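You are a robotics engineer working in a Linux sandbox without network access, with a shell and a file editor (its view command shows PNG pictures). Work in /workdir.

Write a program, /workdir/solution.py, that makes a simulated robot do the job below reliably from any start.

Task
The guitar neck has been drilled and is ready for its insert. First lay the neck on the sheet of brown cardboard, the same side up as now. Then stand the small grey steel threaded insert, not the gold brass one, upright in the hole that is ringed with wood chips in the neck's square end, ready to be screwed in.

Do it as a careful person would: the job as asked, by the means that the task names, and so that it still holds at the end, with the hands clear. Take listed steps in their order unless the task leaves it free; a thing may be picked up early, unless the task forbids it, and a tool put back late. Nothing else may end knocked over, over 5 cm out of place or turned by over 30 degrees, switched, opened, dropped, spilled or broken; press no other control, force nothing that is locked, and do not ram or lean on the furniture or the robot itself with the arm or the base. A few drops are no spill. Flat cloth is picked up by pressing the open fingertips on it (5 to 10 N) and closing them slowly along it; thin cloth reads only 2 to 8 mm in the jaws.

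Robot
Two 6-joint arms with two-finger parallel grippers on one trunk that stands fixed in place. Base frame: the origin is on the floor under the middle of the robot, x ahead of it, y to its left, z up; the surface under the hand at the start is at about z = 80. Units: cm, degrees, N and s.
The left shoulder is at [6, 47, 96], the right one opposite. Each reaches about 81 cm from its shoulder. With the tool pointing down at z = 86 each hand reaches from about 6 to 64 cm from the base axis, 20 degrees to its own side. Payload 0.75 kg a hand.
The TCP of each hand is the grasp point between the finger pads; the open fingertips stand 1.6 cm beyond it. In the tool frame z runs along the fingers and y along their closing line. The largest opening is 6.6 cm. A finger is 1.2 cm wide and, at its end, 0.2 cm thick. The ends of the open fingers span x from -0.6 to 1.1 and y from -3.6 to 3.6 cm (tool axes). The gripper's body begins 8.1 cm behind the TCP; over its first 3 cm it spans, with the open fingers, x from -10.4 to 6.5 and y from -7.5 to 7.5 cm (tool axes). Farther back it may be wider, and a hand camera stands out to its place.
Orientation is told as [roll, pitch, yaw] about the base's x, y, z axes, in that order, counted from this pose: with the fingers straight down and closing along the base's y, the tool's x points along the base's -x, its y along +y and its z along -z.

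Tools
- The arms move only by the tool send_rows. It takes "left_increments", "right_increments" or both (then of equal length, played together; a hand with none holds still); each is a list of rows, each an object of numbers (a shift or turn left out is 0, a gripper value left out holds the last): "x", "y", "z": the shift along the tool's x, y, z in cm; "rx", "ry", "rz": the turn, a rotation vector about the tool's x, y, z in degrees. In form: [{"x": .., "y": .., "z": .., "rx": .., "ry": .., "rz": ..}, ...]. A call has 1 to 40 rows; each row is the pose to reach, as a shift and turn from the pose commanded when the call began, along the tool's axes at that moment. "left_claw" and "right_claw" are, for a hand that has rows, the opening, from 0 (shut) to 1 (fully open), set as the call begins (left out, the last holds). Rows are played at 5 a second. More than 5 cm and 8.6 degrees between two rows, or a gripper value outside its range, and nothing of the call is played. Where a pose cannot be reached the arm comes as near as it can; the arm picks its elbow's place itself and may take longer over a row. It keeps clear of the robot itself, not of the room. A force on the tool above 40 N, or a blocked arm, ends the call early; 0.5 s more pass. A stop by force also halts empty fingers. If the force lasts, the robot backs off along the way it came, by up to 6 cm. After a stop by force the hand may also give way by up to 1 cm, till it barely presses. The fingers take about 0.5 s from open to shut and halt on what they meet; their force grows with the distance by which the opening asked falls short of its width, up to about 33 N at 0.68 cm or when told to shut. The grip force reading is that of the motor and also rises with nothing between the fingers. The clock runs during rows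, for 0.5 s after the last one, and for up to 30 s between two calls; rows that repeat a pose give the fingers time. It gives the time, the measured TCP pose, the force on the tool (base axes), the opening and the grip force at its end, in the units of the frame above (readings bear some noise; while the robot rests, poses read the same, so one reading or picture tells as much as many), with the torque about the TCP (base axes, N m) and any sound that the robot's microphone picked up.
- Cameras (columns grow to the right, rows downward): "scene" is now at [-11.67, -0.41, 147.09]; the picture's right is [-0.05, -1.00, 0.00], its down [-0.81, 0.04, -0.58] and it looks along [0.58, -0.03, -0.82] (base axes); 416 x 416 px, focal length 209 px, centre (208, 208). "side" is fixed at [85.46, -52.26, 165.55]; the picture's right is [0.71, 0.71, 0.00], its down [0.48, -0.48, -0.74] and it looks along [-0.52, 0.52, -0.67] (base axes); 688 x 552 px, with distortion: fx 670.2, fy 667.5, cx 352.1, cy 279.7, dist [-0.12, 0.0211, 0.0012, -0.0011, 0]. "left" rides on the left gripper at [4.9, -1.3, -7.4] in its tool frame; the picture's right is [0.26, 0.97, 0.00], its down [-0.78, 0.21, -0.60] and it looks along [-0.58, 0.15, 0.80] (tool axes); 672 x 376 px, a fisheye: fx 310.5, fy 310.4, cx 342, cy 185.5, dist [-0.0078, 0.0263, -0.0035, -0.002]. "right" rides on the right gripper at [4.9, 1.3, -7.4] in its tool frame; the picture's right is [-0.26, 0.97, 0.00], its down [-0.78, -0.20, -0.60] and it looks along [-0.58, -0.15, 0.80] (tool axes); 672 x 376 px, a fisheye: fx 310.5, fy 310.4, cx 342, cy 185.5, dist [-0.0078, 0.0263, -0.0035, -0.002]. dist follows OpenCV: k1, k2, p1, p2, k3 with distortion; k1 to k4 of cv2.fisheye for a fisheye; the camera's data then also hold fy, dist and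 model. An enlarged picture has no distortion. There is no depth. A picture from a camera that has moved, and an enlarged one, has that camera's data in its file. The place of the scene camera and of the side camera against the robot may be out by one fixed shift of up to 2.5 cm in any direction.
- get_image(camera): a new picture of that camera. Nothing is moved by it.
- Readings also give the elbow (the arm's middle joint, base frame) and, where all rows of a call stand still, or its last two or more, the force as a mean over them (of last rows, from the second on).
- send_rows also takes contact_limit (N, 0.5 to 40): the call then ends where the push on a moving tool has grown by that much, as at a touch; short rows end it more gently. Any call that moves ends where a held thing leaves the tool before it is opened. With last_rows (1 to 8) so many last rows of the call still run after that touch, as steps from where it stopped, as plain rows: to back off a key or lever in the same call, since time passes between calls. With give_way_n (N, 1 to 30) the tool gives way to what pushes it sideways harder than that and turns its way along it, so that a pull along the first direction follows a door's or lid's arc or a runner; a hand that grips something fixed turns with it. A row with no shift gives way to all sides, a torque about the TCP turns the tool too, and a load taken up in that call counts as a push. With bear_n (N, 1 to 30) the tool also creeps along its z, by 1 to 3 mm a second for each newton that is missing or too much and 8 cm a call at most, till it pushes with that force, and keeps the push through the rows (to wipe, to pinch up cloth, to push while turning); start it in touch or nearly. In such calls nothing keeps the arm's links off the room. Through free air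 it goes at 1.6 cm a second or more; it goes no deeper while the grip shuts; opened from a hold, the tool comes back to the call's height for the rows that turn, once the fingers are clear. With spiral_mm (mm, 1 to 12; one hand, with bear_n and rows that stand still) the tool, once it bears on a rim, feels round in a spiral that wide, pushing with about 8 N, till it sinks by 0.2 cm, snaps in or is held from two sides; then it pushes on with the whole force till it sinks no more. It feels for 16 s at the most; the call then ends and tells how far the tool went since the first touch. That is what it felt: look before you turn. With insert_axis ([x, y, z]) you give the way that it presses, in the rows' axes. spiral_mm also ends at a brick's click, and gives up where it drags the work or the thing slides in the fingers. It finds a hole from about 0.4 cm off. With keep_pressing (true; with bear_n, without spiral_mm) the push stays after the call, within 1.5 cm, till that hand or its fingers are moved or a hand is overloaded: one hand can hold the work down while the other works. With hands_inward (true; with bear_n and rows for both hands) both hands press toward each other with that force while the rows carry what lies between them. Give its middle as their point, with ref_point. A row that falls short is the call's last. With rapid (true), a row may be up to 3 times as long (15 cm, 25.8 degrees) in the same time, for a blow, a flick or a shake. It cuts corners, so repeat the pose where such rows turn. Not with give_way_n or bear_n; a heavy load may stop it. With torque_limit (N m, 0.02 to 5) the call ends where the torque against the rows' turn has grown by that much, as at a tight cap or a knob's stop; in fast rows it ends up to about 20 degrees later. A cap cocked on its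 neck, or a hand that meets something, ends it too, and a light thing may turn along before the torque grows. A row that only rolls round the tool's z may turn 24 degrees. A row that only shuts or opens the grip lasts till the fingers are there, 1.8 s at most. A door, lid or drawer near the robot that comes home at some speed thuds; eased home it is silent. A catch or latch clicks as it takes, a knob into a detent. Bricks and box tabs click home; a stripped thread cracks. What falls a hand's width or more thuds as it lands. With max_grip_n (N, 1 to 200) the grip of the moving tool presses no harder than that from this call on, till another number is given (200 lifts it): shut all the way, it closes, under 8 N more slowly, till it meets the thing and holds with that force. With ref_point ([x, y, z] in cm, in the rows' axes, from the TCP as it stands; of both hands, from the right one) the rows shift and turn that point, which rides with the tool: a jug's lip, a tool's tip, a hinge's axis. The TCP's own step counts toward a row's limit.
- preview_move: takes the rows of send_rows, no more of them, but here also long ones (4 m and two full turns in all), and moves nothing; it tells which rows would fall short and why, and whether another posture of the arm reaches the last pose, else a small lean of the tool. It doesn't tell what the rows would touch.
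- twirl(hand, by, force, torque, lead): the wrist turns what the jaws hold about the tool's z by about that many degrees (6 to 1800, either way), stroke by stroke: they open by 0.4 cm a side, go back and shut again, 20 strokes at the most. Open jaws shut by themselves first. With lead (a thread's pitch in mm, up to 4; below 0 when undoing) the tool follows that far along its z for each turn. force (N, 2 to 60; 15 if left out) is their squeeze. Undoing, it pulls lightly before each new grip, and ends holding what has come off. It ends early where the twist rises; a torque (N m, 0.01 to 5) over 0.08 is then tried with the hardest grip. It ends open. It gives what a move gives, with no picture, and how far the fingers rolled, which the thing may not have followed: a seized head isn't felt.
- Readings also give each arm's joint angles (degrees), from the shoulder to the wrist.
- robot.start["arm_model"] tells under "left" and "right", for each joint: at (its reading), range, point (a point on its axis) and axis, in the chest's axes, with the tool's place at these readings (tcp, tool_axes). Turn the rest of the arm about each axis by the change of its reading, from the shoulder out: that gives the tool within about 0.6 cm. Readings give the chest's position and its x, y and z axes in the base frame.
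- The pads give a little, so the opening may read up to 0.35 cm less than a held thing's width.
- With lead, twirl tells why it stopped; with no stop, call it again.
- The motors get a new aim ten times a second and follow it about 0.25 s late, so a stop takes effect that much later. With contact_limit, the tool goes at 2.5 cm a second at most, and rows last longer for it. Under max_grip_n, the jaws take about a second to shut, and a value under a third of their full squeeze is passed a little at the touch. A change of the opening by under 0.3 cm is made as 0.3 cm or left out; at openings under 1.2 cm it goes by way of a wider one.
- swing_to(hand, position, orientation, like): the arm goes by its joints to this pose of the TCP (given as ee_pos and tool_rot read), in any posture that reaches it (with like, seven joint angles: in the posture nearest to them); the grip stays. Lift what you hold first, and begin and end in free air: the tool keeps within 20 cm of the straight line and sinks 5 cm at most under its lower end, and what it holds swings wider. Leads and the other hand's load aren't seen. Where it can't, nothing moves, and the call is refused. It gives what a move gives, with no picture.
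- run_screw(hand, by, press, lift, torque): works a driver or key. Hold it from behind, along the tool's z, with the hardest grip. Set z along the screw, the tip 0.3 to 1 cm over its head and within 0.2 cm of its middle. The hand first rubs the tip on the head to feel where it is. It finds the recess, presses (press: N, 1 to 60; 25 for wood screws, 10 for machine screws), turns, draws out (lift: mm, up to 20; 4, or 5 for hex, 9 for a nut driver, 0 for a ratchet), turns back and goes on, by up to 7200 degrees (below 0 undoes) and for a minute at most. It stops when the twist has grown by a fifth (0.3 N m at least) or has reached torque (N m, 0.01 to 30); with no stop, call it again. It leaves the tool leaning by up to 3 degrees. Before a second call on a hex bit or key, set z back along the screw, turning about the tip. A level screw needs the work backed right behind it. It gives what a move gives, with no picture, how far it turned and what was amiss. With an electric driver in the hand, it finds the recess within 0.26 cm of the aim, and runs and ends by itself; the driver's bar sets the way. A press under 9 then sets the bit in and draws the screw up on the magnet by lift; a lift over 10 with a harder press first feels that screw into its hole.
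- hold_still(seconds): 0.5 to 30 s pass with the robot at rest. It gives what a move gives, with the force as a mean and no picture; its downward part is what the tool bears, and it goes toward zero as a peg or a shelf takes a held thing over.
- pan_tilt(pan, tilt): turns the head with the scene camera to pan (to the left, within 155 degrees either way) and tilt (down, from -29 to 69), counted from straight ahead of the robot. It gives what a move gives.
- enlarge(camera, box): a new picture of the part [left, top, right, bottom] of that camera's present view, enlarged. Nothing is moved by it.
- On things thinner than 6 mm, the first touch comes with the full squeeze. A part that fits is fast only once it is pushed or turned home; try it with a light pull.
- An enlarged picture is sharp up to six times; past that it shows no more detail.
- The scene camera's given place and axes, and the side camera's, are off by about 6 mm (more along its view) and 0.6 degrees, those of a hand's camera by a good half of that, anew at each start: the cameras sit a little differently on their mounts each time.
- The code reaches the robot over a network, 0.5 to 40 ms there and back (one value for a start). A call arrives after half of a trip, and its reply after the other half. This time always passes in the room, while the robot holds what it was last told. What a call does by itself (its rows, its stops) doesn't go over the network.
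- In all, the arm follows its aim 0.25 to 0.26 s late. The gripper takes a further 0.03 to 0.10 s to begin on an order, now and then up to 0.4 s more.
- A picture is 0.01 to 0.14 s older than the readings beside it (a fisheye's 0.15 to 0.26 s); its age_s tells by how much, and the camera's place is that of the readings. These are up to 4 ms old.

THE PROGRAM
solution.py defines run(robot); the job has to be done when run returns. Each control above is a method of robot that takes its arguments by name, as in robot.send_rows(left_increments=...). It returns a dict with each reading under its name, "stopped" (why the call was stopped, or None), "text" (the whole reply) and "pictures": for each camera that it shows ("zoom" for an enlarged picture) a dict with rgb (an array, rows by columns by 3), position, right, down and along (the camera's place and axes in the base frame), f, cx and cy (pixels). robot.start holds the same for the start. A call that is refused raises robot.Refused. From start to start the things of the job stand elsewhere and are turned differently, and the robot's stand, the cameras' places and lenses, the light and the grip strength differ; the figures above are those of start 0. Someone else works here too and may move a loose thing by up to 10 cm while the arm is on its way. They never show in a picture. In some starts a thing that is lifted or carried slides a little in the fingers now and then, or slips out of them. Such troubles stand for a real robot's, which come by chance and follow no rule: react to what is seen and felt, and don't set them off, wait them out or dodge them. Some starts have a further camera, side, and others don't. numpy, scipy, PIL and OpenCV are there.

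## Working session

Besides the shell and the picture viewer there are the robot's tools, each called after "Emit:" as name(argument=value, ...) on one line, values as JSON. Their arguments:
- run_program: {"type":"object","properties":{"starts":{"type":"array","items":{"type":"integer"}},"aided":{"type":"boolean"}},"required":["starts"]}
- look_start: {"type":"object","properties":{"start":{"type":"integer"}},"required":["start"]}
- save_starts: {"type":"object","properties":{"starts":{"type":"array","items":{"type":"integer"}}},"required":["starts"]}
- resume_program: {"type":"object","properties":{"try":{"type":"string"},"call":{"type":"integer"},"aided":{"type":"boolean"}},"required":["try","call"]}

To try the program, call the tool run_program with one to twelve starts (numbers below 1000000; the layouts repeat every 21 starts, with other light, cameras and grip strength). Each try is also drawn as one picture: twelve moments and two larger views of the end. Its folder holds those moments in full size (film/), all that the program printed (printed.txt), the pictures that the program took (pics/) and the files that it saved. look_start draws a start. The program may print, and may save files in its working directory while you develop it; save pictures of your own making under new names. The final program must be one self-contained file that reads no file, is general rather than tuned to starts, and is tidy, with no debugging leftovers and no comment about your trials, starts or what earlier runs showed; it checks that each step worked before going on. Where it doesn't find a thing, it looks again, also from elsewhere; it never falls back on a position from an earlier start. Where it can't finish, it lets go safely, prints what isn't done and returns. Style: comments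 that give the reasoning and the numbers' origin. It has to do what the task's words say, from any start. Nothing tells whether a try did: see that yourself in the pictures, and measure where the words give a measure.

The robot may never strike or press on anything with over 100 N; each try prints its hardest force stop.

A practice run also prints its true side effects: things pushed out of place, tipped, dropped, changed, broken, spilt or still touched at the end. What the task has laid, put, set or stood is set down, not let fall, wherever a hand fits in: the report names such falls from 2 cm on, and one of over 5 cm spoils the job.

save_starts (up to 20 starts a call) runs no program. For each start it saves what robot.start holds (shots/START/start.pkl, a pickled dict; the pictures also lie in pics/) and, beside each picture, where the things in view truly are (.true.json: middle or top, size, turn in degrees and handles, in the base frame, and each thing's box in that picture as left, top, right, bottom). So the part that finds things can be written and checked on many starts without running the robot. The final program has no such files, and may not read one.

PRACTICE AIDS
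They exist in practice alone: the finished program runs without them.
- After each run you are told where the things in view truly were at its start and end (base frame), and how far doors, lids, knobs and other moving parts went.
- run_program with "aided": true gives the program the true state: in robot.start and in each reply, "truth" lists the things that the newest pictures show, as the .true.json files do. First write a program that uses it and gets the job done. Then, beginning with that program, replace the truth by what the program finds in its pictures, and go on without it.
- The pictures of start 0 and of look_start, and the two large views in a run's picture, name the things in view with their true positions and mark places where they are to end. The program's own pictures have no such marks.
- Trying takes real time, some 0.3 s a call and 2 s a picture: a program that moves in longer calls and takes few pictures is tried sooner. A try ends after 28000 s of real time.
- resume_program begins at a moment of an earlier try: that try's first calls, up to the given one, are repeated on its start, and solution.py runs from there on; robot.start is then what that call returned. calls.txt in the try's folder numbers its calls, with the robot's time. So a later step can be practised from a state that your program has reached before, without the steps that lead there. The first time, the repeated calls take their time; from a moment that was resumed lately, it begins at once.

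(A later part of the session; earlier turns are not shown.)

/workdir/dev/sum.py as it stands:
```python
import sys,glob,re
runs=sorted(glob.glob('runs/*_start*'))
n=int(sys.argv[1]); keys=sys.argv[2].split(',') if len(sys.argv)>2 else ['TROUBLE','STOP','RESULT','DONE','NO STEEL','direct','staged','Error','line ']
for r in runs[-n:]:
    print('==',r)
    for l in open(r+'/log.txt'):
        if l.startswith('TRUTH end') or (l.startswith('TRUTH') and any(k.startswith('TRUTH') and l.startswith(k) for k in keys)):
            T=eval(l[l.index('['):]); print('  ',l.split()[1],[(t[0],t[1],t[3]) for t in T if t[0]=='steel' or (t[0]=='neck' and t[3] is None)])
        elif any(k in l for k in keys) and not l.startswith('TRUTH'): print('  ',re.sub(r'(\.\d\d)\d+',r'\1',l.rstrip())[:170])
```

Emit:
run_program(starts=[0,1,2,5,7,8,9,10,13,14], aided=true)

```text
start 0: the program ran to its end; ended at 187 s after 145 calls; force stops 0; side effects: none; picture: runs/028_start0/film.png
truly, at the start (base frame, cm): guitar neck middle [26.2, -9.5, 81.3], turned -92.0 degrees; cardboard sheet middle [58.2, 0.2, 80.2], turned 88.0 degrees; steel threaded insert middle [49.0, -8.6, 81.0], turned 88.0 degrees; neck heel hole top [27.3, 16.8, 80.9], turned -92.0 degrees; brass threaded insert middle [49.2, 1.4, 81.0], turned 88.0 degrees
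truly, at the end (base frame, cm): guitar neck middle [55.0, -3.7, 81.7], turned -91.0 degrees; cardboard sheet middle [58.2, 0.2, 80.2], turned 88.0 degrees; steel threaded insert middle [55.7, 22.7, 83.7], turned 118.0 degrees; neck heel hole top [55.7, 22.7, 81.3], turned -91.0 degrees; black neck bolt middle [35.0, 65.0, 83.6], turned -90.0 degrees; mahogany trial block middle [35.0, 65.0, 81.4], turned -90.0 degrees; plywood board middle [62.6, -55.1, 97.8], turned -90.0 degrees; grip mat middle [63.5, -56.5, 97.2], its own corners [[50.2, -36.0, 97.2], [50.2, -76.1, 97.2], [71.0, -77.4, 97.2], [80.0, -36.0, 97.2]], 100% lying open; long hex key middle [48.3, 70.0, 81.0], turned -90.0 degrees; drill chuck middle [65.0, -55.0, 118.1], turned to 0.0 degrees (shut 0.0, open 360.0); drill press table middle [64.5, -55.6, 95.4], slid to 0.0 (shut 0.0, open 4.0); quill lock lever middle [63.9, -47.5, 128.0], turned to 70.0 degrees (shut 0.0, open 70.0); vise jaw middle [20.8, 83.0, 85.8], slid to 8.0 (shut 0.0, open 9.0); drill quill middle [65.0, -55.0, 128.9], slid to 0.0 (shut 0.0, open 6.0); left bench drawer middle [42.2, 45.0, 67.8], slid to 0.0 (shut 0.0, open 34.0)
truly, parts that move: vise jaw slides from 0 (shut) to 90 (open) mm: 80 at the start, 80 to 80 on the way, 80 at the end; drill chuck turns from 0 (shut) to 360 (open) degrees: 0 at the start, 0 to 0 on the way, 0 at the end; drill press table slides from 0 (shut) to 40 (open) mm: 0 at the start, 0 to 0 on the way, 0 at the end; quill lock lever turns from 0 (shut) to 70 (open) degrees: 70 at the start, 70 to 70 on the way, 70 at the end; drill quill slides from 0 (shut) to 60 (open) mm: 0 at the start, 0 to 0 on the way, 0 at the end; right bench drawer slides from 0 (shut) to 340 (open) mm: 0 at the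 start, 0 to 0 on the way, 0 at the end; left bench drawer slides from 0 (shut) to 340 (open) mm: 0 at the start, 0 to 0 on the way, 0 at the end

start 1: the program ran to its end; ended at 212 s after 167 calls; force stops 0; side effects: none; picture: runs/028_start1/film.png
truly, at the start (base frame, cm): guitar neck middle [36.5, -13.4, 81.3], turned -90.0 degrees; cardboard sheet middle [62.2, 8.5, 80.2], turned 91.0 degrees; steel threaded insert middle [53.4, -0.7, 81.0], turned 91.0 degrees; neck heel hole top [36.5, 13.0, 80.9], turned -90.0 degrees; brass threaded insert middle [53.2, 9.3, 81.0], turned 91.0 degrees; right bench drawer middle [47.2, -8.0, 67.8], slid to 0.0 (shut 0.0, open 34.0)
truly, at the end (base frame, cm): guitar neck middle [59.3, 3.3, 81.7], turned -93.0 degrees; cardboard sheet middle [62.2, 8.5, 80.2], turned 91.0 degrees; steel threaded insert middle [60.9, 29.6, 83.7], turned 124.0 degrees; neck heel hole top [60.9, 29.6, 81.3], turned -93.0 degrees; black neck bolt middle [40.0, 70.0, 83.6], turned -90.0 degrees; mahogany trial block middle [40.0, 70.0, 81.4], turned -90.0 degrees; drill press switch middle [61.6, -49.3, 133.2], turned to -25.0 degrees (shut -25.0, open 25.0); plywood board middle [67.6, -50.1, 97.8], turned -90.0 degrees; grip mat middle [68.5, -51.5, 97.2], its own corners [[55.2, -31.0, 97.2], [55.2, -71.1, 97.2], [76.0, -72.4, 97.2], [85.0, -31.0, 97.2]], 100% lying open; drill chuck middle [70.0, -50.0, 118.1], turned to 0.0 degrees (shut 0.0, open 360.0); long hex key middle [53.3, 75.0, 81.0], turned -90.0 degrees; drill press table middle [69.5, -50.7, 95.4], slid to 0.0 (shut 0.0, open 4.0)
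truly, parts that move: right bench drawer slides from 0 (shut) to 340 (open) mm: 0 at the start, 0 to 0 on the way, 0 at the end; drill press switch turns from -25 (shut) to 25 (open) degrees: -25 at the start, -25 to -25 on the way, -25 at the end; drill chuck turns from 0 (shut) to 360 (open) degrees: 0 at the start, 0 to 0 on the way, 0 at the end; drill press table slides from 0 (shut) to 40 (open) mm: 0 at the start, 0 to 0 on the way, 0 at the end; left bench drawer slides from 0 (shut) to 340 (open) mm: 0 at the start, 0 to 0 on the way, 0 at the end; fifth tuner post turns from -720 (shut) to 720 (open) degrees: -0 at the start, -0 to -0 on the way, -0 at the end; fourth tuner post turns from -720 (shut) to 720 (open) degrees: -0 at the start, -0 to -0 on the way, -0 at the end; sixth tuner post turns from -720 (shut) to 720 (open) degrees: -0 at the start, -0 to -0 on the way, -0 at the end

start 2: the program ran to its end; ended at 221 s after 164 calls; force stops 1, the hardest at 53 N; side effects: none; picture: runs/028_start2/film.png
truly, at the start (base frame, cm): guitar neck middle [23.9, 39.6, 81.3], turned 89.0 degrees; cardboard sheet middle [55.6, 5.2, 80.2], turned 92.0 degrees; steel threaded insert middle [46.9, -4.1, 81.0], turned 92.0 degrees; neck heel hole top [23.7, 13.3, 80.9], turned 89.0 degrees; brass threaded insert middle [46.6, 5.9, 81.0], turned 92.0 degrees; black neck bolt middle [35.0, 65.0, 83.6], turned -90.0 degrees; mahogany trial block middle [35.0, 65.0, 81.4], turned -90.0 degrees; long hex key middle [48.3, 70.0, 81.0], turned -90.0 degrees
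truly, at the end (base frame, cm): guitar neck middle [53.5, 9.9, 81.7], turned 84.0 degrees; cardboard sheet middle [55.6, 5.2, 80.2], turned 92.0 degrees; steel threaded insert middle [46.7, -13.1, 81.0], turned 83.0 degrees; neck heel hole top [50.8, -16.3, 81.3], turned 84.0 degrees; black neck bolt middle [35.0, 65.0, 83.6], turned -90.0 degrees; mahogany trial block middle [35.0, 65.0, 81.4], turned -90.0 degrees; plywood board middle [62.6, -55.1, 97.8], turned -90.0 degrees; drill press switch middle [56.6, -54.3, 133.2], turned to -25.0 degrees (shut -25.0, open 25.0); grip mat middle [63.5, -56.5, 97.2], its own corners [[50.2, -36.0, 97.2], [50.2, -76.1, 97.2], [71.0, -77.4, 97.2], [80.0, -36.0, 97.2]], 100% lying open; drill chuck middle [65.0, -55.0, 118.1], turned to 0.0 degrees (shut 0.0, open 360.0); long hex key middle [48.3, 70.0, 81.0], turned -90.0 degrees; drill press table middle [64.5, -55.6, 95.4], slid to 0.0 (shut 0.0, open 4.0); quill lock lever middle [63.9, -47.5, 128.0], turned to 70.0 degrees (shut 0.0, open 70.0); vise jaw middle [20.8, 83.0, 85.8], slid to 8.0 (shut 0.0, open 9.0); drill quill middle [65.0, -55.0, 128.9], slid to 0.0 (shut 0.0, open 6.0)
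truly, parts that move: vise jaw slides from 0 (shut) to 90 (open) mm: 80 at the start, 80 to 80 on the way, 80 at the end; drill press switch turns from -25 (shut) to 25 (open) degrees: -25 at the start, -25 to -25 on the way, -25 at the end; drill chuck turns from 0 (shut) to 360 (open) degrees: 0 at the start, 0 to 0 on the way, 0 at the end; drill press table slides from 0 (shut) to 40 (open) mm: 0 at the start, 0 to 0 on the way, 0 at the end; quill lock lever turns from 0 (shut) to 70 (open) degrees: 70 at the start, 70 to 70 on the way, 70 at the end; drill quill slides from 0 (shut) to 60 (open) mm: 0 at the start, 0 to 0 on the way, 0 at the end; vise handle turns from 0 (shut) to 8100 (open) degrees: 7200 at the start, 7200 to 7200 on the way, 7200 at the end; left bench drawer slides from 0 (shut) to 340 (open) mm: 0 at the start, 0 to 0 on the way, 0 at the end

start 5: the program ran to its end; ended at 154 s after 113 calls; force stops 0; side effects: none; picture: runs/028_start5/film.png
truly, at the start (base frame, cm): guitar neck middle [31.5, 32.0, 81.3], turned 89.0 degrees; cardboard sheet middle [62.3, 5.9, 80.2], turned 96.0 degrees; steel threaded insert middle [54.3, -4.0, 81.0], turned 96.0 degrees; neck heel hole top [31.0, 5.7, 80.9], turned 89.0 degrees; brass threaded insert middle [53.2, 5.9, 81.0], turned 96.0 degrees; right bench drawer middle [47.2, -13.0, 67.8], slid to 0.0 (shut 0.0, open 34.0)
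truly, at the end (base frame, cm): guitar neck middle [60.1, 10.5, 81.7], turned 88.0 degrees; cardboard sheet middle [62.3, 5.9, 80.2], turned 96.0 degrees; steel threaded insert middle [59.0, -15.9, 83.7], turned 70.0 degrees; neck heel hole top [59.0, -15.8, 81.3], turned 88.0 degrees; black neck bolt middle [40.0, 65.0, 83.6], turned -90.0 degrees; mahogany trial block middle [40.0, 65.0, 81.4], turned -90.0 degrees; long hex key middle [53.3, 70.0, 81.0], turned -90.0 degrees; drill press switch middle [61.6, -54.3, 133.2], turned to -25.0 degrees (shut -25.0, open 25.0); vise jaw middle [25.8, 83.0, 85.8], slid to 8.0 (shut 0.0, open 9.0); plywood board middle [67.6, -55.1, 97.8], turned -90.0 degrees; grip mat middle [68.5, -56.5, 97.2], its own corners [[55.2, -36.0, 97.2], [55.2, -76.1, 97.2], [76.0, -77.4, 97.2], [85.0, -36.0, 97.2]], 100% lying open; drill chuck middle [70.0, -55.0, 118.1], turned to 0.0 degrees (shut 0.0, open 360.0); vise handle middle [17.1, 83.0, 84.0], turned to 7200.0 degrees (shut 0.0, open 8100.0)
truly, parts that move: right bench drawer slides from 0 (shut) to 340 (open) mm: 0 at the start, 0 to 0 on the way, 0 at the end; vise jaw slides from 0 (shut) to 90 (open) mm: 80 at the start, 80 to 80 on the way, 80 at the end; vise handle turns from 0 (shut) to 8100 (open) degrees: 7200 at the start, 7200 to 7200 on the way, 7200 at the end; drill press switch turns from -25 (shut) to 25 (open) degrees: -25 at the start, -25 to -25 on the way, -25 at the end; drill chuck turns from 0 (shut) to 360 (open) degrees: 0 at the start, 0 to 0 on the way, 0 at the end; left bench drawer slides from 0 (shut) to 340 (open) mm: 0 at the start, 0 to 0 on the way, 0 at the end; drill press table slides from 0 (shut) to 40 (open) mm: 0 at the start, 0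 to 0 on the way, 0 at the end

start 7: the program ran to its end; ended at 143 s after 103 calls; force stops 0; side effects: none; picture: runs/028_start7/film.png
truly, at the start (base frame, cm): guitar neck middle [28.5, -12.5, 81.3], turned -91.0 degrees; cardboard sheet middle [55.9, 11.5, 80.2], turned -86.0 degrees; steel threaded insert middle [64.3, 21.1, 81.0], turned -86.0 degrees; neck heel hole top [28.8, 13.9, 80.9], turned -91.0 degrees; brass threaded insert middle [64.9, 11.1, 81.0], turned -86.0 degrees; black neck bolt middle [35.0, 70.0, 83.6], turned -90.0 degrees; mahogany trial block middle [35.0, 70.0, 81.4], turned -90.0 degrees
truly, at the end (base frame, cm): guitar neck middle [43.9, 6.4, 81.7], turned -87.0 degrees; cardboard sheet middle [55.9, 11.5, 80.2], turned -86.0 degrees; steel threaded insert middle [42.5, 32.7, 83.7], turned -84.0 degrees; neck heel hole top [42.5, 32.8, 81.3], turned -87.0 degrees; black neck bolt middle [35.0, 70.0, 83.6], turned -90.0 degrees; mahogany trial block middle [35.0, 70.0, 81.4], turned -90.0 degrees; plywood board middle [62.6, -50.1, 97.8], turned -90.0 degrees; drill press switch middle [56.6, -49.3, 133.2], turned to -25.0 degrees (shut -25.0, open 25.0); grip mat middle [63.5, -51.5, 97.2], its own corners [[50.2, -31.0, 97.2], [50.2, -71.1, 97.2], [71.0, -72.4, 97.2], [80.0, -31.0, 97.2]], 100% lying open; drill chuck middle [65.0, -50.0, 118.1], turned to 0.0 degrees (shut 0.0, open 360.0); drill press table middle [64.5, -50.6, 95.4], slid to 0.0 (shut 0.0, open 4.0); quill lock lever middle [63.9, -42.5, 128.0], turned to 70.0 degrees (shut 0.0, open 70.0); long hex key middle [48.3, 75.0, 81.0], turned -90.0 degrees; drill quill middle [65.0, -50.0, 128.9], slid to 0.0 (shut 0.0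, open 6.0); left bench drawer middle [42.2, 50.0, 67.8], slid to 0.0 (shut 0.0, open 34.0)
truly, parts that move: drill press switch turns from -25 (shut) to 25 (open) degrees: -25 at the start, -25 to -25 on the way, -25 at the end; drill chuck turns from 0 (shut) to 360 (open) degrees: 0 at the start, 0 to 0 on the way, 0 at the end; drill press table slides from 0 (shut) to 40 (open) mm: 0 at the start, 0 to 0 on the way, 0 at the end; quill lock lever turns from 0 (shut) to 70 (open) degrees: 70 at the start, 70 to 70 on the way, 70 at the end; drill quill slides from 0 (shut) to 60 (open) mm: 0 at the start, 0 to 0 on the way, 0 at the end; left bench drawer slides from 0 (shut) to 340 (open) mm: 0 at the start, 0 to 0 on the way, 0 at the end; sixth tuner post turns from -720 (shut) to 720 (open) degrees: -0 at the start, -0 to -0 on the way, -0 at the end

start 8: the program ran to its end; ended at 141 s after 103 calls; force stops 0; side effects: none; picture: runs/028_start8/film.png
truly, at the start (base frame, cm): guitar neck middle [30.6, -7.5, 81.3], turned -91.0 degrees; cardboard sheet middle [54.0, 8.0, 80.2], turned -90.0 degrees; steel threaded insert middle [63.0, 17.0, 81.0], turned -90.0 degrees; neck heel hole top [31.2, 18.8, 80.9], turned -91.0 degrees; brass threaded insert middle [63.0, 7.0, 81.0], turned -90.0 degrees; right bench drawer middle [42.2, -13.0, 67.8], slid to 0.0 (shut 0.0, open 34.0); left bench drawer middle [42.2, 45.0, 67.8], slid to 0.0 (shut 0.0, open 34.0)
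truly, at the end (base frame, cm): guitar neck middle [46.5, 3.4, 81.7], turned -90.0 degrees; cardboard sheet middle [54.0, 8.0, 80.2], turned -90.0 degrees; steel threaded insert middle [46.5, 29.7, 83.7], turned -86.0 degrees; neck heel hole top [46.5, 29.7, 81.3], turned -90.0 degrees; black neck bolt middle [35.0, 65.0, 83.6], turned -90.0 degrees; mahogany trial block middle [35.0, 65.0, 81.4], turned -90.0 degrees; plywood board middle [62.6, -55.1, 97.8], turned -90.0 degrees; drill press switch middle [56.6, -54.3, 133.2], turned to -25.0 degrees (shut -25.0, open 25.0); long hex key middle [48.3, 70.0, 81.0], turned -90.0 degrees; grip mat middle [63.5, -56.5, 97.2], its own corners [[50.2, -36.0, 97.2], [50.2, -76.1, 97.2], [71.0, -77.4, 97.2], [80.0, -36.0, 97.2]], 100% lying open; drill chuck middle [65.0, -55.0, 118.1], turned to 0.0 degrees (shut 0.0, open 360.0); drill press table middle [64.5, -55.6, 95.4], slid to 0.0 (shut 0.0, open 4.0); quill lock lever middle [63.9, -47.5, 128.0], turned to 70.0 degrees (shut 0.0, open 70.0); vise jaw middle [20.8, 83.0, 85.8], slid to 8.0 (shut 0.0, open 9.0); drill quill middle [65.0, -55.0, 128.9], slid to 0.0 (shut 0.0, open 6.0); left bench drawer middle [42.2, 45.0, 67.8], slid to 0.0 (shut 0.0, open 34.0)
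truly, parts that move: right bench drawer slides from 0 (shut) to 340 (open) mm: 0 at the start, 0 to 0 on the way, 0 at the end; left bench drawer slides from 0 (shut) to 340 (open) mm: 0 at the start, 0 to 0 on the way, 0 at the end; vise jaw slides from 0 (shut) to 90 (open) mm: 80 at the start, 80 to 80 on the way, 80 at the end; drill press switch turns from -25 (shut) to 25 (open) degrees: -25 at the start, -25 to -25 on the way, -25 at the end; drill chuck turns from 0 (shut) to 360 (open) degrees: 0 at the start, 0 to 0 on the way, 0 at the end; drill press table slides from 0 (shut) to 40 (open) mm: 0 at the start, 0 to 0 on the way, 0 at the end; quill lock lever turns from 0 (shut) to 70 (open) degrees: 70 at the start, 70 to 70 on the way, 70 at the end; drill quill slides from 0 (shut) to 60 (open) mm: 0 at the start, 0 to 0 on the way, 0 at the end

start 9: the program ran to its end; ended at 140 s after 103 calls; force stops 0; side effects: none; picture: runs/028_start9/film.png
truly, at the start (base frame, cm): guitar neck middle [26.6, -19.5, 81.3], turned -97.0 degrees; cardboard sheet middle [54.0, 8.0, 80.2], turned -90.0 degrees; steel threaded insert middle [63.0, 17.0, 81.0], turned -90.0 degrees; neck heel hole top [29.9, 6.6, 80.9], turned -97.0 degrees; brass threaded insert middle [63.0, 7.0, 81.0], turned -90.0 degrees
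truly, at the end (base frame, cm): guitar neck middle [46.1, 4.3, 81.7], turned -91.0 degrees; cardboard sheet middle [54.0, 8.0, 80.2], turned -90.0 degrees; steel threaded insert middle [46.5, 30.6, 83.7], turned -88.0 degrees; neck heel hole top [46.5, 30.6, 81.3], turned -91.0 degrees; black neck bolt middle [35.0, 65.0, 83.6], turned -90.0 degrees; mahogany trial block middle [35.0, 65.0, 81.4], turned -90.0 degrees; plywood board middle [62.6, -55.1, 97.8], turned -90.0 degrees; drill press switch middle [56.7, -54.3, 133.2], turned to -25.0 degrees (shut -25.0, open 25.0); long hex key middle [48.3, 70.0, 81.0], turned -90.0 degrees; grip mat middle [63.5, -56.5, 97.2], its own corners [[50.2, -36.0, 97.2], [50.2, -76.1, 97.2], [71.0, -77.3, 97.2], [80.0, -36.0, 97.2]], 100% lying open; drill chuck middle [65.0, -55.0, 118.1], turned to 0.0 degrees (shut 0.0, open 360.0); drill press table middle [64.5, -55.6, 95.4], slid to 0.0 (shut 0.0, open 4.0); quill lock lever middle [63.9, -47.4, 128.0], turned to 70.0 degrees (shut 0.0, open 70.0); vise jaw middle [20.8, 83.0, 85.8], slid to 8.0 (shut 0.0, open 9.0); drill quill middle [65.0, -55.0, 128.9], slid to 0.0 (shut 0.0, open 6.0); left bench drawer middle [42.2, 45.0, 67.8], slid to 0.0 (shut 0.0, open 34.0)
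truly, parts that move: drill press switch turns from -25 (shut) to 25 (open) degrees: -25 at the start, -25 to -25 on the way, -25 at the end; drill chuck turns from 0 (shut) to 360 (open) degrees: 0 at the start, 0 to 0 on the way, 0 at the end; drill press table slides from 0 (shut) to 40 (open) mm: 0 at the start, 0 to 0 on the way, 0 at the end; quill lock lever turns from 0 (shut) to 70 (open) degrees: 70 at the start, 70 to 70 on the way, 70 at the end; drill quill slides from 0 (shut) to 60 (open) mm: 0 at the start, 0 to 0 on the way, 0 at the end; vise jaw slides from 0 (shut) to 90 (open) mm: 80 at the start, 80 to 80 on the way, 80 at the end; sixth tuner post turns from -720 (shut) to 720 (open) degrees: -0 at the start, -0 to -0 on the way, -0 at the end; left bench drawer slides from 0 (shut) to 340 (open) mm: 0 at the start, 0 to 0 on the way, 0 at the end

start 10: the program ran to its end; ended at 193 s after 154 calls; force stops 0; side effects: none; picture: runs/028_start10/film.png
truly, at the start (base frame, cm): guitar neck middle [31.5, -23.4, 81.3], turned -90.0 degrees; cardboard sheet middle [58.3, 0.8, 80.2], turned -96.0 degrees; steel threaded insert middle [68.2, 8.8, 81.0], turned -96.0 degrees; neck heel hole top [31.5, 3.0, 80.9], turned -90.0 degrees; brass threaded insert middle [67.2, -1.1, 81.0], turned -96.0 degrees
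truly, at the end (base frame, cm): guitar neck middle [52.3, -2.2, 81.7], turned -96.0 degrees; cardboard sheet middle [58.3, 0.8, 80.2], turned -96.0 degrees; steel threaded insert middle [55.0, 24.0, 83.7], turned -67.0 degrees; neck heel hole top [54.9, 24.0, 81.3], turned -96.0 degrees; black neck bolt middle [35.0, 60.0, 83.6], turned -90.0 degrees; mahogany trial block middle [35.0, 60.0, 81.4], turned -90.0 degrees; long hex key middle [48.3, 65.0, 81.0], turned -90.0 degrees; vise jaw middle [20.8, 78.0, 85.8], slid to 8.0 (shut 0.0, open 9.0); plywood board middle [62.6, -60.1, 97.8], turned -90.0 degrees; drill press switch middle [56.6, -59.3, 133.2], turned to -25.0 degrees (shut -25.0, open 25.0); grip mat middle [63.5, -61.5, 97.2], its own corners [[50.2, -41.0, 97.2], [50.2, -81.1, 97.2], [71.0, -82.4, 97.2], [80.0, -41.0, 97.2]], 100% lying open; drill chuck middle [65.0, -60.0, 118.1], turned to 0.0 degrees (shut 0.0, open 360.0); quill lock lever middle [63.9, -52.5, 128.0], turned to 70.0 degrees (shut 0.0, open 70.0); vise handle middle [12.1, 78.0, 84.0], turned to 7200.0 degrees (shut 0.0, open 8100.0); drill press table middle [64.5, -60.6, 95.4], slid to 0.0 (shut 0.0, open 4.0); drill quill middle [65.0, -60.0, 128.9], slid to 0.0 (shut 0.0, open 6.0)
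truly, parts that move: vise jaw slides from 0 (shut) to 90 (open) mm: 80 at the start, 80 to 80 on the way, 80 at the end; drill press switch turns from -25 (shut) to 25 (open) degrees: -25 at the start, -25 to -25 on the way, -25 at the end; drill chuck turns from 0 (shut) to 360 (open) degrees: 0 at the start, 0 to 0 on the way, 0 at the end; quill lock lever turns from 0 (shut) to 70 (open) degrees: 70 at the start, 70 to 70 on the way, 70 at the end; drill press table slides from 0 (shut) to 40 (open) mm: 0 at the start, 0 to 0 on the way, 0 at the end; drill quill slides from 0 (shut) to 60 (open) mm: 0 at the start, 0 to 0 on the way, 0 at the end; vise handle turns from 0 (shut) to 8100 (open) degrees: 7200 at the start, 7200 to 7200 on the way, 7200 at the end; sixth tuner post turns from -720 (shut) to 720 (open) degrees: -0 at the start, -0 to -0 on the way, -0 at the end

start 13: the program ran to its end; ended at 179 s after 143 calls; force stops 0; side effects: none; picture: runs/028_start13/film.png
truly, at the start (base frame, cm): guitar neck middle [33.3, -24.7, 81.3], turned -93.0 degrees; cardboard sheet middle [59.5, -3.0, 80.2], turned 92.0 degrees; steel threaded insert middle [50.9, -12.4, 81.0], turned 92.0 degrees; neck heel hole top [34.5, 1.6, 80.9], turned -93.0 degrees; brass threaded insert middle [50.5, -2.4, 81.0], turned 92.0 degrees; right bench drawer middle [47.2, -18.0, 67.8], slid to 0.0 (shut 0.0, open 34.0)
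truly, at the end (base frame, cm): guitar neck middle [56.1, -5.1, 81.7], turned -88.0 degrees; cardboard sheet middle [59.8, -3.0, 80.2], turned 93.0 degrees; steel threaded insert middle [55.1, 21.2, 83.7], turned 128.0 degrees; neck heel hole top [55.1, 21.2, 81.3], turned -88.0 degrees; black neck bolt middle [40.0, 60.0, 83.6], turned -90.0 degrees; mahogany trial block middle [40.0, 60.0, 81.4], turned -90.0 degrees; vise jaw middle [25.8, 78.0, 85.8], slid to 8.0 (shut 0.0, open 9.0); long hex key middle [53.3, 65.0, 81.0], turned -90.0 degrees; vise handle middle [17.1, 78.0, 84.0], turned to 7200.0 degrees (shut 0.0, open 8100.0); plywood board middle [67.6, -60.1, 97.8], turned -90.0 degrees
truly, parts that move: right bench drawer slides from 0 (shut) to 340 (open) mm: 0 at the start, 0 to 0 on the way, 0 at the end; vise jaw slides from 0 (shut) to 90 (open) mm: 80 at the start, 80 to 80 on the way, 80 at the end; vise handle turns from 0 (shut) to 8100 (open) degrees: 7200 at the start, 7200 to 7200 on the way, 7200 at the end; drill press switch turns from -25 (shut) to 25 (open) degrees: -25 at the start, -25 to -25 on the way, -25 at the end; left bench drawer slides from 0 (shut) to 340 (open) mm: 0 at the start, 0 to 0 on the way, 0 at the end; drill press table slides from 0 (shut) to 40 (open) mm: 0 at the start, 0 to 0 on the way, 0 at the end

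start 14: the program ran to its end; ended at 161 s after 130 calls; force stops 0; side effects: none; picture: runs/028_start14/film.png
truly, at the start (base frame, cm): guitar neck middle [27.5, -6.0, 81.3], turned -96.0 degrees; cardboard sheet middle [54.0, 8.0, 80.2], turned -90.0 degrees; steel threaded insert middle [63.0, 17.0, 81.0], turned -90.0 degrees; neck heel hole top [30.2, 20.2, 80.9], turned -96.0 degrees; brass threaded insert middle [63.0, 7.0, 81.0], turned -90.0 degrees; right bench drawer middle [42.2, -13.0, 67.8], slid to 0.0 (shut 0.0, open 34.0); left bench drawer middle [42.2, 45.0, 67.8], slid to 0.0 (shut 0.0, open 34.0); black neck bolt middle [35.0, 65.0, 83.6], turned -90.0 degrees; mahogany trial block middle [35.0, 65.0, 81.4], turned -90.0 degrees
truly, at the end (base frame, cm): guitar neck middle [46.0, 3.9, 81.7], turned -90.0 degrees; cardboard sheet middle [54.1, 8.0, 80.2], turned -90.0 degrees; steel threaded insert middle [46.1, 30.3, 83.7], turned -70.0 degrees; neck heel hole top [46.1, 30.2, 81.3], turned -90.0 degrees; black neck bolt middle [35.0, 65.0, 83.6], turned -90.0 degrees; mahogany trial block middle [35.0, 65.0, 81.4], turned -90.0 degrees; plywood board middle [62.6, -55.1, 97.8], turned -90.0 degrees; grip mat middle [63.5, -56.5, 97.2], its own corners [[50.2, -36.0, 97.2], [50.2, -76.1, 97.2], [71.0, -77.4, 97.2], [80.0, -36.0, 97.2]], 100% lying open; drill chuck middle [65.0, -55.0, 118.1], turned to 0.0 degrees (shut 0.0, open 360.0); long hex key middle [48.3, 70.0, 81.0], turned -90.0 degrees; drill press table middle [64.5, -55.6, 95.4], slid to 0.0 (shut 0.0, open 4.0); quill lock lever middle [63.9, -47.5, 128.0], turned to 70.0 degrees (shut 0.0, open 70.0); vise jaw middle [20.8, 83.0, 85.8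], slid to 8.0 (shut 0.0, open 9.0); drill quill middle [65.0, -55.0, 128.9], slid to 0.0 (shut 0.0, open 6.0); left bench drawer middle [42.2, 45.0, 67.8], slid to 0.0 (shut 0.0, open 34.0)
truly, parts that move: right bench drawer slides from 0 (shut) to 340 (open) mm: 0 at the start, 0 to 0 on the way, 0 at the end; left bench drawer slides from 0 (shut) to 340 (open) mm: 0 at the start, 0 to 0 on the way, 0 at the end; vise jaw slides from 0 (shut) to 90 (open) mm: 80 at the start, 80 to 80 on the way, 80 at the end; drill chuck turns from 0 (shut) to 360 (open) degrees: 0 at the start, 0 to 0 on the way, 0 at the end; drill press table slides from 0 (shut) to 40 (open) mm: 0 at the start, 0 to 0 on the way, 0 at the end; quill lock lever turns from 0 (shut) to 70 (open) degrees: 70 at the start, 70 to 70 on the way, 70 at the end; drill quill slides from 0 (shut) to 60 (open) mm: 0 at the start, 0 to 0 on the way, 0 at the end; sixth tuner post turns from -720 (shut) to 720 (open) degrees: -0 at the start, -0 to -0 on the way, -0 at the end
```

```bash
cd /workdir && python3 dev/sum.py 10 TROUBLE,STOP,RESULT,DONE,'NO STEEL',direct,staged,Error,'down 0.05' | cut -c1-200
```

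```text
== runs/028_start0
   direct 34.32 30.00
   staged 3.00 right 12.00 [43.89 -3.08 80.4 ]
   direct 0.36 23.99
   down 0.05 [ 0.04 -0.05 -0.03]
   RESULT [-0.07 -0.01 -0.04] 0.38
   DONE
   end [('steel', [55.7, 22.7, 83.7], 0), ('neck', [55.7, 22.7, 81.3], None)]
== runs/028_start1
   direct 3.68 29.99
   staged 2.89 left 37.99 [51.66  6.19 80.4 ]
   direct 0.18 20.00
   TROUBLE in hand the steel insert is not where it was expected 3.01
   TROUBLE the steel insert is not where it was expected
   direct 2.77 29.99
   down 0.05 [-0.   -0.04  0.06]
   RESULT [-0.   -0.01 -0.  ] 0.30
   DONE
   end [('steel', [60.9, 29.6, 83.7], 0), ('neck', [60.9, 29.6, 81.3], None)]
== runs/028_start10
   direct 75.40 30.00
   staged 6.83 left 53.99 [48.82 18.61 80.4 ]
   TROUBLE in hand the steel insert is not where it was expected 3.0
   TROUBLE the steel insert is not where it was expected
   direct 0.0 17.99
   down 0.05 [ 0.09 -0.04  0.02]
   down 0.05 [ 0.01 -0.01 -0.03]
   RESULT [ 0.03 -0.02 -0.02] 0.49
   DONE
   end [('steel', [55.0, 24.0, 83.7], 0), ('neck', [54.9, 24.0, 81.3], None)]
== runs/028_start13
   direct 88.94 29.99
   staged 3.01 right 14.0 [43.81 -3.15 80.4 ]
   direct 0.28 21.99
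   down 0.05 [ 0.03  0.01 -0.01]
   RESULT [ 0.03 -0.04 -0.05] 0.27
   DONE
   Error Traceback (most recent call last):
== runs/028_start14
   direct 0.72 29.99
   TROUBLE in hand the steel insert is not where it was expected 3.0
   TROUBLE the steel insert is not where it was expected
   direct 0.0 17.99
   down 0.05 [ 0.01 -0.02 -0.05]
   RESULT [-0.01  0.02  0.01] 0.45
   DONE
   end [('steel', [46.1, 30.3, 83.7], 0), ('neck', [46.1, 30.2, 81.3], None)]
== runs/028_start2
   STOP time_s: 57.7
   STOP time_s: 60.4
   TROUBLE a move was cut short: stopped in row 11 (left hand): the force on the tool passed its limit at 53 N (the readings are from after the stop); the commanded pose is 
   STOP time_s: 104.5
   TROUBLE a move was cut short: stopped in row 10 (right hand): the held thing left the tool; the commanded pose is now the measured one
   direct 0.89 17.99
   TROUBLE in hand the steel insert is not where it was expected 3.0
   TROUBLE the steel insert is not where it was expected
   NO STEEL
   end [('steel', [46.7, -13.1, 81.0], 0), ('neck', [50.8, -16.3, 81.3], None)]
== runs/028_start5
   direct 0.84 30.00
   down 0.05 [0.06 0.09 0.05]
   down 0.05 [-0.08 -0.03  0.04]
   RESULT [-0.04  0.06 -0.11] 0.24
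   DONE
   end [('steel', [59.0, -15.9, 83.7], 0), ('neck', [59.0, -15.8, 81.3], None)]
== runs/028_start7
   direct 0.60 28.00
   down 0.05 [0.01 0.08 0.09]
   RESULT [-0.06  0.01 -0.08] 0.22
   DONE
   end [('steel', [42.5, 32.7, 83.7], 0), ('neck', [42.5, 32.8, 81.3], None)]
== runs/028_start8
   direct 0.72 29.99
   down 0.05 [ 0.   -0.01  0.04]
   RESULT [ 0.03 -0.02 -0.03] 0.40
   DONE
   end [('steel', [46.5, 29.7, 83.7], 0), ('neck', [46.5, 29.7, 81.3], None)]
== runs/028_start9
   direct 0.76 30.00
   down 0.05 [-0.01 -0.03 -0.04]
   RESULT [ 0.01 -0.05 -0.06] 1.21
   DONE
   end [('steel', [46.5, 30.6, 83.7], 0), ('neck', [46.5, 30.6, 81.3], None)]
```

```bash
cd /workdir && grep -n -B22 -A32 STOP runs/028_start2/log.txt | cut -c1-260
```

```text
2-TRUTH survey [('guitar', [23.9, 39.6, 81.3], 89.0, 0), ('steel', [46.9, -4.1, 81.0], 92.0, 0), ('neck', [23.7, 13.3, 80.9], 89.0, None)]
3-grip [('left', 6.59, 0.0, array([ 26.81,  47.99, 107.86]))]
4-   left at [36.55 24.87 94.31] miss [ 0.03  0.04 -0.09] [-0.3   0.09  0.19] F [-10.8, 8.5, -2.3] 6.59
5-left seat [ 0.08  0.4  -0.19] 0.63
6-left locate 0.49 [-1.97  1.82  0.88] [-2.76 -0.04  0.22]
7-grip [('right', 6.59, 0.1, array([ 26.71, -48.04, 107.87]))]
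8-   right at [ 37.57 -15.18  94.32] miss [-0.   -0.02 -0.08] [-0.14 -0.    0.04] F [-10.2, -11.5, -1.9] 6.59
9-right seat [-0.46  0.32  0.39] 0.59
10-right locate 0.54 [1.06 0.44 4.43] [-3.04  0.35 -0.06]
11-plan 5.926315578980684 [ 48.64 -16.17] 85.5 [np.int64(18), np.int64(10)]
12-grip [('right', 6.59, 0.1, array([ 34.61, -14.66,  94.28])), ('left', 6.59, 0.0, array([33.93, 24.48, 94.54]))]
13-   right at [20.67 10.56 90.11] miss [-0.17 -0.03  0.11] [-0.27  0.02  0.13] F [-8.1, -20.8, -1.7] 6.59
14-   left at [21.57 52.22 89.94] miss [-0.03  0.14 -0.06] [-0.01  0.28  0.05] F [1.6, -0.4, 4.6] 6.59
15-right locate 0.72 [-0.44 -1.02 -0.03] [ 0.43 -0.21  0.08]
16-left locate 0.67 [ 0.54 -2.51  0.45] [ 0.7  -0.22 -0.  ]
17-   right at [20.85 10.53 84.39] miss [ 0.01 -0.06 -0.01] [-0.1  -0.43  0.08] F [-0.6, 1.7, 5.2] 6.59
18-   left at [21.69 52.1  84.38] miss [ 0.1   0.02 -0.02] [ 0.16 -0.15  0.04] F [1.7, 0.4, 7.4] 6.59
19-chips [21.49 14.03 82.7 ] 0.22786394
20-chips [21.34 14.33 82.7 ] 0.2527866
21-   right at [20.93 10.43 80.54] miss [ 0.09 -0.16 -0.06] [-0.1  -0.43 -0.02] F [1.1, 3.8, 4.7] 6.59
22-   left at [21.65 52.21 80.57] miss [ 0.06  0.13 -0.03] [ 0.16 -0.16 -0.06] F [3.3, 1.9, 6.3] 6.59
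23-grip [('right', 5.51, 24.9, array([20.88, 10.41, 80.51])), ('left', 4.32, 25.5, array([21.64, 52.2 , 80.54]))]
24:STOP time_s: 57.7
25-left_ee_pos: [23.81, 52.29, 86.23]
26-left_tool_rot: [-0.3, -8.3, -92.4]
27-left_wrist_force: [-0.6, -2.6, -1.0]
28-left_moment: [0.18, -0.09, 0.03]
29-left_opening: 0.0
30-left_grasp_force: 19.7
31-left_joint angles: [-24.4, -15.2, 0.0, 148.3, 9.3, 51.2, -122.9]
32-left_elbow: [4.11, 46.08, 126.5]
33-right_ee_pos: [23.33, 10.12, 85.53]
34-right_tool_rot: [0.4, -16.4, 84.6]
35-right_wrist_force: [0.7, -0.5, -0.3]
36-right_moment: [0.09, 0.05, -0.01]
37-right_opening: 5.51
38-right_grasp_force: 25.2
39-right_joint angles: [71.8, 44.9, 0.0, 61.3, 4.7, 58.0, -14.8]
40-right_elbow: [13.91, -22.9, 113.1]
41-left joints allow a turn 
42:STOP time_s: 60.4
43-left_ee_pos: [24.17, 52.36, 84.16]
44-left_tool_rot: [0.8, -8.2, -92.4]
45-left_wrist_force: [-2.3, -3.1, 5.9]
46-left_moment: [0.3, -0.24, 0.03]
47-left_opening: 0.0
48-left_grasp_force: 19.6
49-left_joint angles: [-24.6, -10.9, 0.0, 150.0, 11.0, 44.5, -125.0]
50-left_elbow: [6.11, 47.08, 126.59]
51-right_ee_pos: [23.44, 10.27, 84.08]
52-right_tool_rot: [0.5, -17.7, 84.6]
53-right_wrist_force: [-2.1, -7.7, -5.2]
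54-right_moment: [0.47, -0.35, -0.17]
55-right_opening: 5.51
56-right_grasp_force: 25.0
57-right_joint angles: [71.6, 45.4, 0.0, 63.5, 5.4, 54.0, -15.7]
58-right_elbow: [14.11, -22.81, 112.78]
59-left joints allow a tu
60-   right at [20.86 10.61 82.77] miss [0.02 0.05 0.41] [-0.1  0.  -0. ] F [-2.1, -5.1, -8.1] 5.51
61-   left at [22.4  52.34 82.76] miss [0.24 0.12 0.12] [ 0.09 -0.3   0.05] F [-6.6, -3.0, -3.4] 0.0
62-grip [('right', 6.59, 0.1, array([20.95, 10.89, 83.08])), ('left', 6.59, 0.0, array([22.45, 52.39, 82.75]))]
63-   right at [21.04 11.34 87.09] miss [0.1  0.46 2.09] [ 1.79 -0.31  0.32] F [0.3, 0.4, -8.6] 6.59
64-   left at [22.8  52.55 85.23] miss [0.35 0.16 0.23] [ 0.48 -0.9   0.05] F [-0.9, 1.3, -11.6] 6.59
65-TROUBLE a move was cut short: stopped in row 11 (left hand): the force on the tool passed its limit at 53 N (the readings are from after the stop); the commanded pose is now the measured one
66-TRUTH trouble [('guitar', [24.0, 39.7, 81.3], 89.0, 0), ('steel', [46.9, -4.1, 81.0], 92.0, 0), ('neck', [23.7, 13.4, 80.9], 89.0, None), ('brass', [46.6, 5.9, 81.0], 92.0, 0)]
67-   left at [23.02 52.76 94.12] miss [0.22 0.21 0.12] [ 0.58 -0.71  0.02] F [1.0, 0.6, -9.9] 6.59
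68-   right at [21.18 11.49 95.93] miss [0.09 0.08 1.93] [ 1.69 -0.58  0.1 ] F [0.9, 1.3, -8.5] 6.59
69-survey neck [20.98 13.71] 89.00215892173746 sheet [52.34  5.24] 91.5 steel [43.73 -3.93] [43.5   6.03] 1.000274292577713
70-TRUTH survey [('guitar', [24.0, 39.7, 81.3], 89.0, 0), ('steel', [46.9, -4.1, 81.0], 92.0, 0), ('neck', [23.7, 13.4, 80.9], 89.0, None)]
71-plan 5.8667088304066795 [ 48.22 -16.07] 83.5 [np.int64(18), np.int64(10)]
72-grip [('right', 6.59, 0.1, array([ 24.2 , -47.81, 107.86])), ('left', 6.59, 0.1, array([ 24.65,  47.68, 107.99]))]
73-   right at [20.75 10.59 90.02] miss [-0.18 -0.13  0.02] [-0.1  -0.05 -0.04] F [-7.1, -22.5, -2.2] 6.59
74-   left at [21.64 52.24 89.97] miss [-0.    0.03 -0.03] [0.16 0.05 0.06] F [1.2, -1.8, 7.6] 6.59
75-right locate 0.72 [ 0.11 -0.15  0.01] [ 0.02 -0.04 -0.02]
76-left locate 0.67 [-0.02 -0.02 -0.01] [ 0.02  0.03 -0.03]
77-   right at [21.   10.76 84.35] miss [ 0.07  0.05 -0.05] [-0.08 -0.1   0.1 ] F [1.3, 3.5, 5.6] 6.59
78-   left at [21.76 52.32 84.43] miss [0.11 0.11 0.03] [0.24 0.03 0.25] F [1.4, 1.0, 8.4] 6.59
79-chips [21.58 14.61 82.7 ] 0.17680116
80-chips [21.43 14.61 82.7 ] 0.21120568
81-   right at [20.98 10.69 80.54] miss [ 0.05 -0.02 -0.06] [ 0.02 -0.1  -0.  ] F [0.6, 1.4, 5.0] 6.59
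82-   left at [21.7  52.35 80.65] miss [0.05 0.15 0.05] [ 0.14  0.03 -0.05] F [2.0, -1.0, 8.3] 6.59
83-grip [('right', 5.51, 24.7, array([20.94, 10.71, 80.47])), ('left', 4.32, 24.9, array([21.72, 52.38, 80.62]))]
84:STOP time_s: 104.5
85-left_ee_pos: [23.71, 52.36, 86.18]
86-left_tool_rot: [-0.6, -8.4, -92.0]
87-left_wrist_force: [0.6, -1.8, -1.7]
88-left_moment: [0.24, -0.16, -0.01]
89-left_opening: 4.32
90-left_grasp_force: 25.1
91-left_joint angles: [-24.7, -15.0, 0.0, 148.3, 9.2, 51.3, -122.9]
92-left_elbow: [4.19, 46.22, 126.5]
93-right_ee_pos: [23.46, 10.44, 86.49]
94-right_tool_rot: [0.4, -17.4, 84.7]
95-right_wrist_force: [-0.8, -6.4, -2.5]
96-right_moment: [0.33, -0.09, -0.05]
97-right_opening: 0.0
98-right_grasp_force: 19.6
99-right_joint angles: [71.7, 44.4, 0.0, 60.5, 5.0, 58.3, -15.1]
100-right_elbow: [13.91, -23.0, 113.3]
101-left joints allow a tu
102-   right at [21.16 11.36 82.85] miss [0.28 0.68 2.25] [ 2.41 -0.53 -0.11] F [1.2, 4.3, 12.7] 0.0
103-   left at [21.8  52.42 80.69] miss [0.12 0.18 0.09] [ 0.33 -0.38 -0.18] F [1.4, 2.9, 5.3] 4.32
104-   right at [21.23 11.46 82.99] miss [0.07 0.1  0.14] [0.2  0.09 0.04] F [-1.4, -1.5, -7.8] 0.0
105-   left at [21.76 52.42 80.7 ] miss [-0.04 -0.    0.01] [-0.1   0.1   0.08] F [2.1, -1.6, -12.9] 4.32
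106-grip [('right', 6.59, 0.0, array([21.23, 11.5 , 83.12])), ('left', 6.59, 0.0, array([21.8 , 52.45, 80.74]))]
107-   right at [21.26 12.   86.69] miss [0.03 0.5  1.69] [ 2.09 -0.32  0.01] F [3.5, 10.1, -6.3] 6.59
108-   left at [22.03 52.67 85.3 ] miss [0.23 0.22 0.3 ] [ 0.49 -0.51 -0.11] F [0.7, -0.2, -12.4] 6.59
109-TROUBLE a move was cut short: stopped in row 10 (right hand): the held thing left the tool; the commanded pose is now the measured one
110-TRUTH trouble [('guitar', [23.9, 39.8, 81.3], 90.0, 0), ('steel', [46.9, -4.1, 81.0], 92.0, 0), ('neck', [23.8, 13.4, 80.9], 90.0, None), ('brass', [46.6, 5.9, 81.0], 92.0, 0)]
111-   left at [21.98 52.68 94.18] miss [-0.05  0.01  0.18] [ 0.38 -0.71 -0.09] F [0.0, 1.8, -10.5] 6.59
112-   right at [21.26 12.15 95.73] miss [-0.01  0.14  1.73] [ 1.7 -0.3 -0. ] F [0.9, -0.4, -7.3] 6.59
113-survey neck [20.99 13.76] 89.17617174581923 sheet [52.34  5.24] 91.5 steel [43.73 -3.93] [43.51  6.03] 1.0007116922149657
114-TRUTH survey [('guitar', [23.9, 39.8, 81.3], 90.0, 0), ('steel', [46.9, -4.1, 81.0], 92.0, 0), ('neck', [23.8, 13.4, 80.9], 90.0, None)]
115-plan 5.91787095102616 [ 48.22 -16.07] 83.5 [np.int64(18), np.int64(10)]
116-grip [('right', 6.59, 0.0, array([ 24.21, -47.88, 107.85])), ('left', 6.59, 0.1, array([ 24.51,  47.76, 108.24]))]
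```

```bash
cd /workdir && grep -A14 '^Error' runs/028_start13/log.txt | cut -c1-200; cat dev/t4.py; sed -n '36,46p;66,76p' runs/028_start2/calls.txt | cut -c1-250; tail -32 runs/028_start2/log.txt | cut -c1-200
```

```text
Error Traceback (most recent call last):
  File "solution.py", line 1302, in run
    rig.survey()
    ~~~~~~~~~~^^
  File "solution.py", line 834, in survey
    survey.find_neck(surface_z(survey.sheet, survey.neck.world([NECK_MIDDLE, 0])), leeway=0.03)
    ~~~~~~~~~~~~~~~~^^^^^^^^^^^^^^^^^^^^^^^^^^^^^^^^^^^^^^^^^^^^^^^^^^^^^^^^^^^^^^^^^^^^^^^^^^^
  File "solution.py", line 293, in find_neck
    raise Trouble("the neck is not to be seen")
<run_path>.Trouble: the neck is not to be seen

# offline: all surveys of some runs against the truth
import pickle,sys,glob,re,time
exec(open('src/10_geo.py').read()+open('src/20_map.py').read())
np.set_printoptions(precision=2,suppress=True,linewidth=200)
for r in sorted(glob.glob(sys.argv[1])):
    L=pickle.load(open(r+'/log.pkl','rb')); drop=None; print(r)
    Z=[l['pic'] for l in L if l['tag']=='scene_zoom']
    for k in range(0,min(len(Z),16),8):
        t=time.time(); S=Survey([View(p) for p in Z[k:k+8]])
        if drop is not None: S.lower_camera(drop)
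        sc=S.find_neck(BENCH_Z,.06)
        if drop is None: drop=(S.eye[2]-82.7)*(1-1/sc); S.lower_camera(drop)
        S.find_sheet(); sc2=S.find_neck(surface_z(S.sheet,S.neck.world([NECK_MIDDLE,0])),.03); S.find_inserts()
        print('  neck',S.neck.origin,round(S.neck.yaw,1),round(sc2,3),'sheet',S.sheet.origin,S.sheet.yaw,'steel',S.steel,'brass',S.brass,round(time.time()-t,1))
36 61.3 s send_rows
37 63.9 s send_rows
38 65.4 s send_rows
39 65.4 s get_image
40 67.3 s send_rows
41 69.5 s swing_to
42 71.3 s send_rows
43 73.4 s swing_to
44 74.4 s pan_tilt
45 75.4 s hold_still
46 75.5 s get_image
66 101.4 s send_rows
67 104.5 s send_rows
68 108.1 s send_rows
69 109.0 s send_rows
70 111.5 s send_rows
71 113.7 s send_rows
72 113.7 s get_image
73 115.6 s send_rows
74 117.8 s swing_to
75 119.5 s send_rows
76 121.7 s swing_to
   right at [ 47.86 -19.09  81.24] miss [ 0.01 -0.    0.01] [-0.01 -0.09 -0.03] F [1.2, 1.2, -1.6] 5.51
   left at [52.77 22.3  80.78] miss [0.   0.   0.01] [0. 0. 0.] F [5.0, -2.2, -0.3] 4.35
grip [('right', 6.59, 0.1, array([ 47.88, -19.07,  81.27])), ('left', 6.59, 0.0, array([52.8 , 22.29, 80.8 ]))]
   right at [ 47.91 -19.05  84.99] miss [ 0.03  0.02 -0.01] [ 0.08 -0.2   0.14] F [0.6, 1.4, -8.6] 6.59
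   left at [52.85 22.26 85.22] miss [ 0.04 -0.03  0.22] [-0.15 -0.48 -0.12] F [-2.6, 1.8, -7.7] 6.59
   left at [52.79 22.22 94.19] miss [-0.05 -0.03  0.19] [-0.13 -0.29 -0.15] F [-2.9, 2.0, -8.2] 6.59
   right at [ 48.08 -19.05  93.94] miss [ 0.07 -0.02 -0.06] [-0.01 -0.1   0.07] F [2.1, 0.8, -8.4] 6.59
survey neck [ 47.32 -16.18] 83.53339221976228 sheet [52.34  5.44] 91.5 steel [43.79 -3.93] [43.52  6.04] 0.999222416954987
TRUTH survey [('guitar', [53.5, 9.9, 81.7], 84.0, 0), ('steel', [46.9, -4.1, 81.0], 92.0, 0), ('neck', [50.8, -16.3, 81.3], 84.0, None)]
direct 0.8999999999999999 17.999999999999986
grip [('right', 3.0, 0.0, array([ 24.23, -47.9 , 107.87]))]
   right at [43.69 -3.93 89.85] miss [ 0.22  0.11 -0.07] [-0.02  0.16 -0.16] F [-14.7, -19.4, -3.3] 3.0
   right at [43.9  -3.81 84.86] miss [-0.01  0.08 -0.06] [ 0.07  0.18 -0.03] F [1.9, 2.3, 5.2] 3.0
socket [ 0.67 -2.16 -0.52] [-1.3  -2.31] 0.94 0
   right at [43.89 -3.92 82.44] miss [-0.01 -0.03 -0.08] [-0.28  0.14  0.14] F [15.2, 16.9, -5.1] 3.0
socket [-0.9   0.07  0.16] [-36.41  -0.02] 0.04 0
socket [ 0.5   0.18 -1.52] [ -1.23 -16.82] 0.03 15
socket [-0.89  0.07  0.14] [-35.19  -2.59] 0.04 -15
socket [ 0.35  0.13 -1.44] [17.93  2.14] 0.03 30
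socket [-1.59 -0.03  1.1 ] [-22.45 -39.  ] 0.04 -30
TROUBLE in hand the steel insert is not where it was expected 3.0
TRUTH trouble [('guitar', [53.5, 9.9, 81.7], 84.0, 0), ('steel', [46.7, -13.1, 81.0], 83.0, 0), ('neck', [50.8, -16.3, 81.3], 84.0, None), ('brass', [46.6, 5.9, 81.0], 92.0, 0)]
grip [('right', 3.0, 0.1, array([43.9 , -3.95, 82.49]))]
   right at [43.94 -3.94 85.57] miss [0.04 0.01 0.08] [ 0.17 -0.03 -0.03] F [2.6, 2.7, -7.7] 3.0
TROUBLE the steel insert is not where it was expected
TRUTH trouble [('guitar', [53.5, 9.9, 81.7], 84.0, 0), ('steel', [46.7, -13.1, 81.0], 83.0, 0), ('neck', [50.8, -16.3, 81.3], 84.0, None), ('brass', [46.6, 5.9, 81.0], 92.0, 0)]
   right at [43.96 -4.02 94.17] miss [ 0.02 -0.08  0.17] [0. 0. 0.] F [-0.5, 0.7, -8.3] 3.0
survey neck [ 47.32 -16.18] 83.53172634385491 sheet [52.34  5.44] 91.5 steel None [43.52  6.05] 0.9990766853420825
TRUTH survey [('guitar', [53.5, 9.9, 81.7], 84.0, 0), ('steel', [46.7, -13.1, 81.0], 83.0, 0), ('neck', [50.8, -16.3, 81.3], 84.0, None)]
NO STEEL
survey neck [ 47.32 -16.18] 83.53136741686848 sheet [52.34  5.44] 91.5 steel None [43.51  6.05] 0.999130823434599
TRUTH end [('guitar', [53.5, 9.9, 81.7], 84.0, 0), ('steel', [46.7, -13.1, 81.0], 83.0, 0), ('neck', [50.8, -16.3, 81.3], 84.0, None)]
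```

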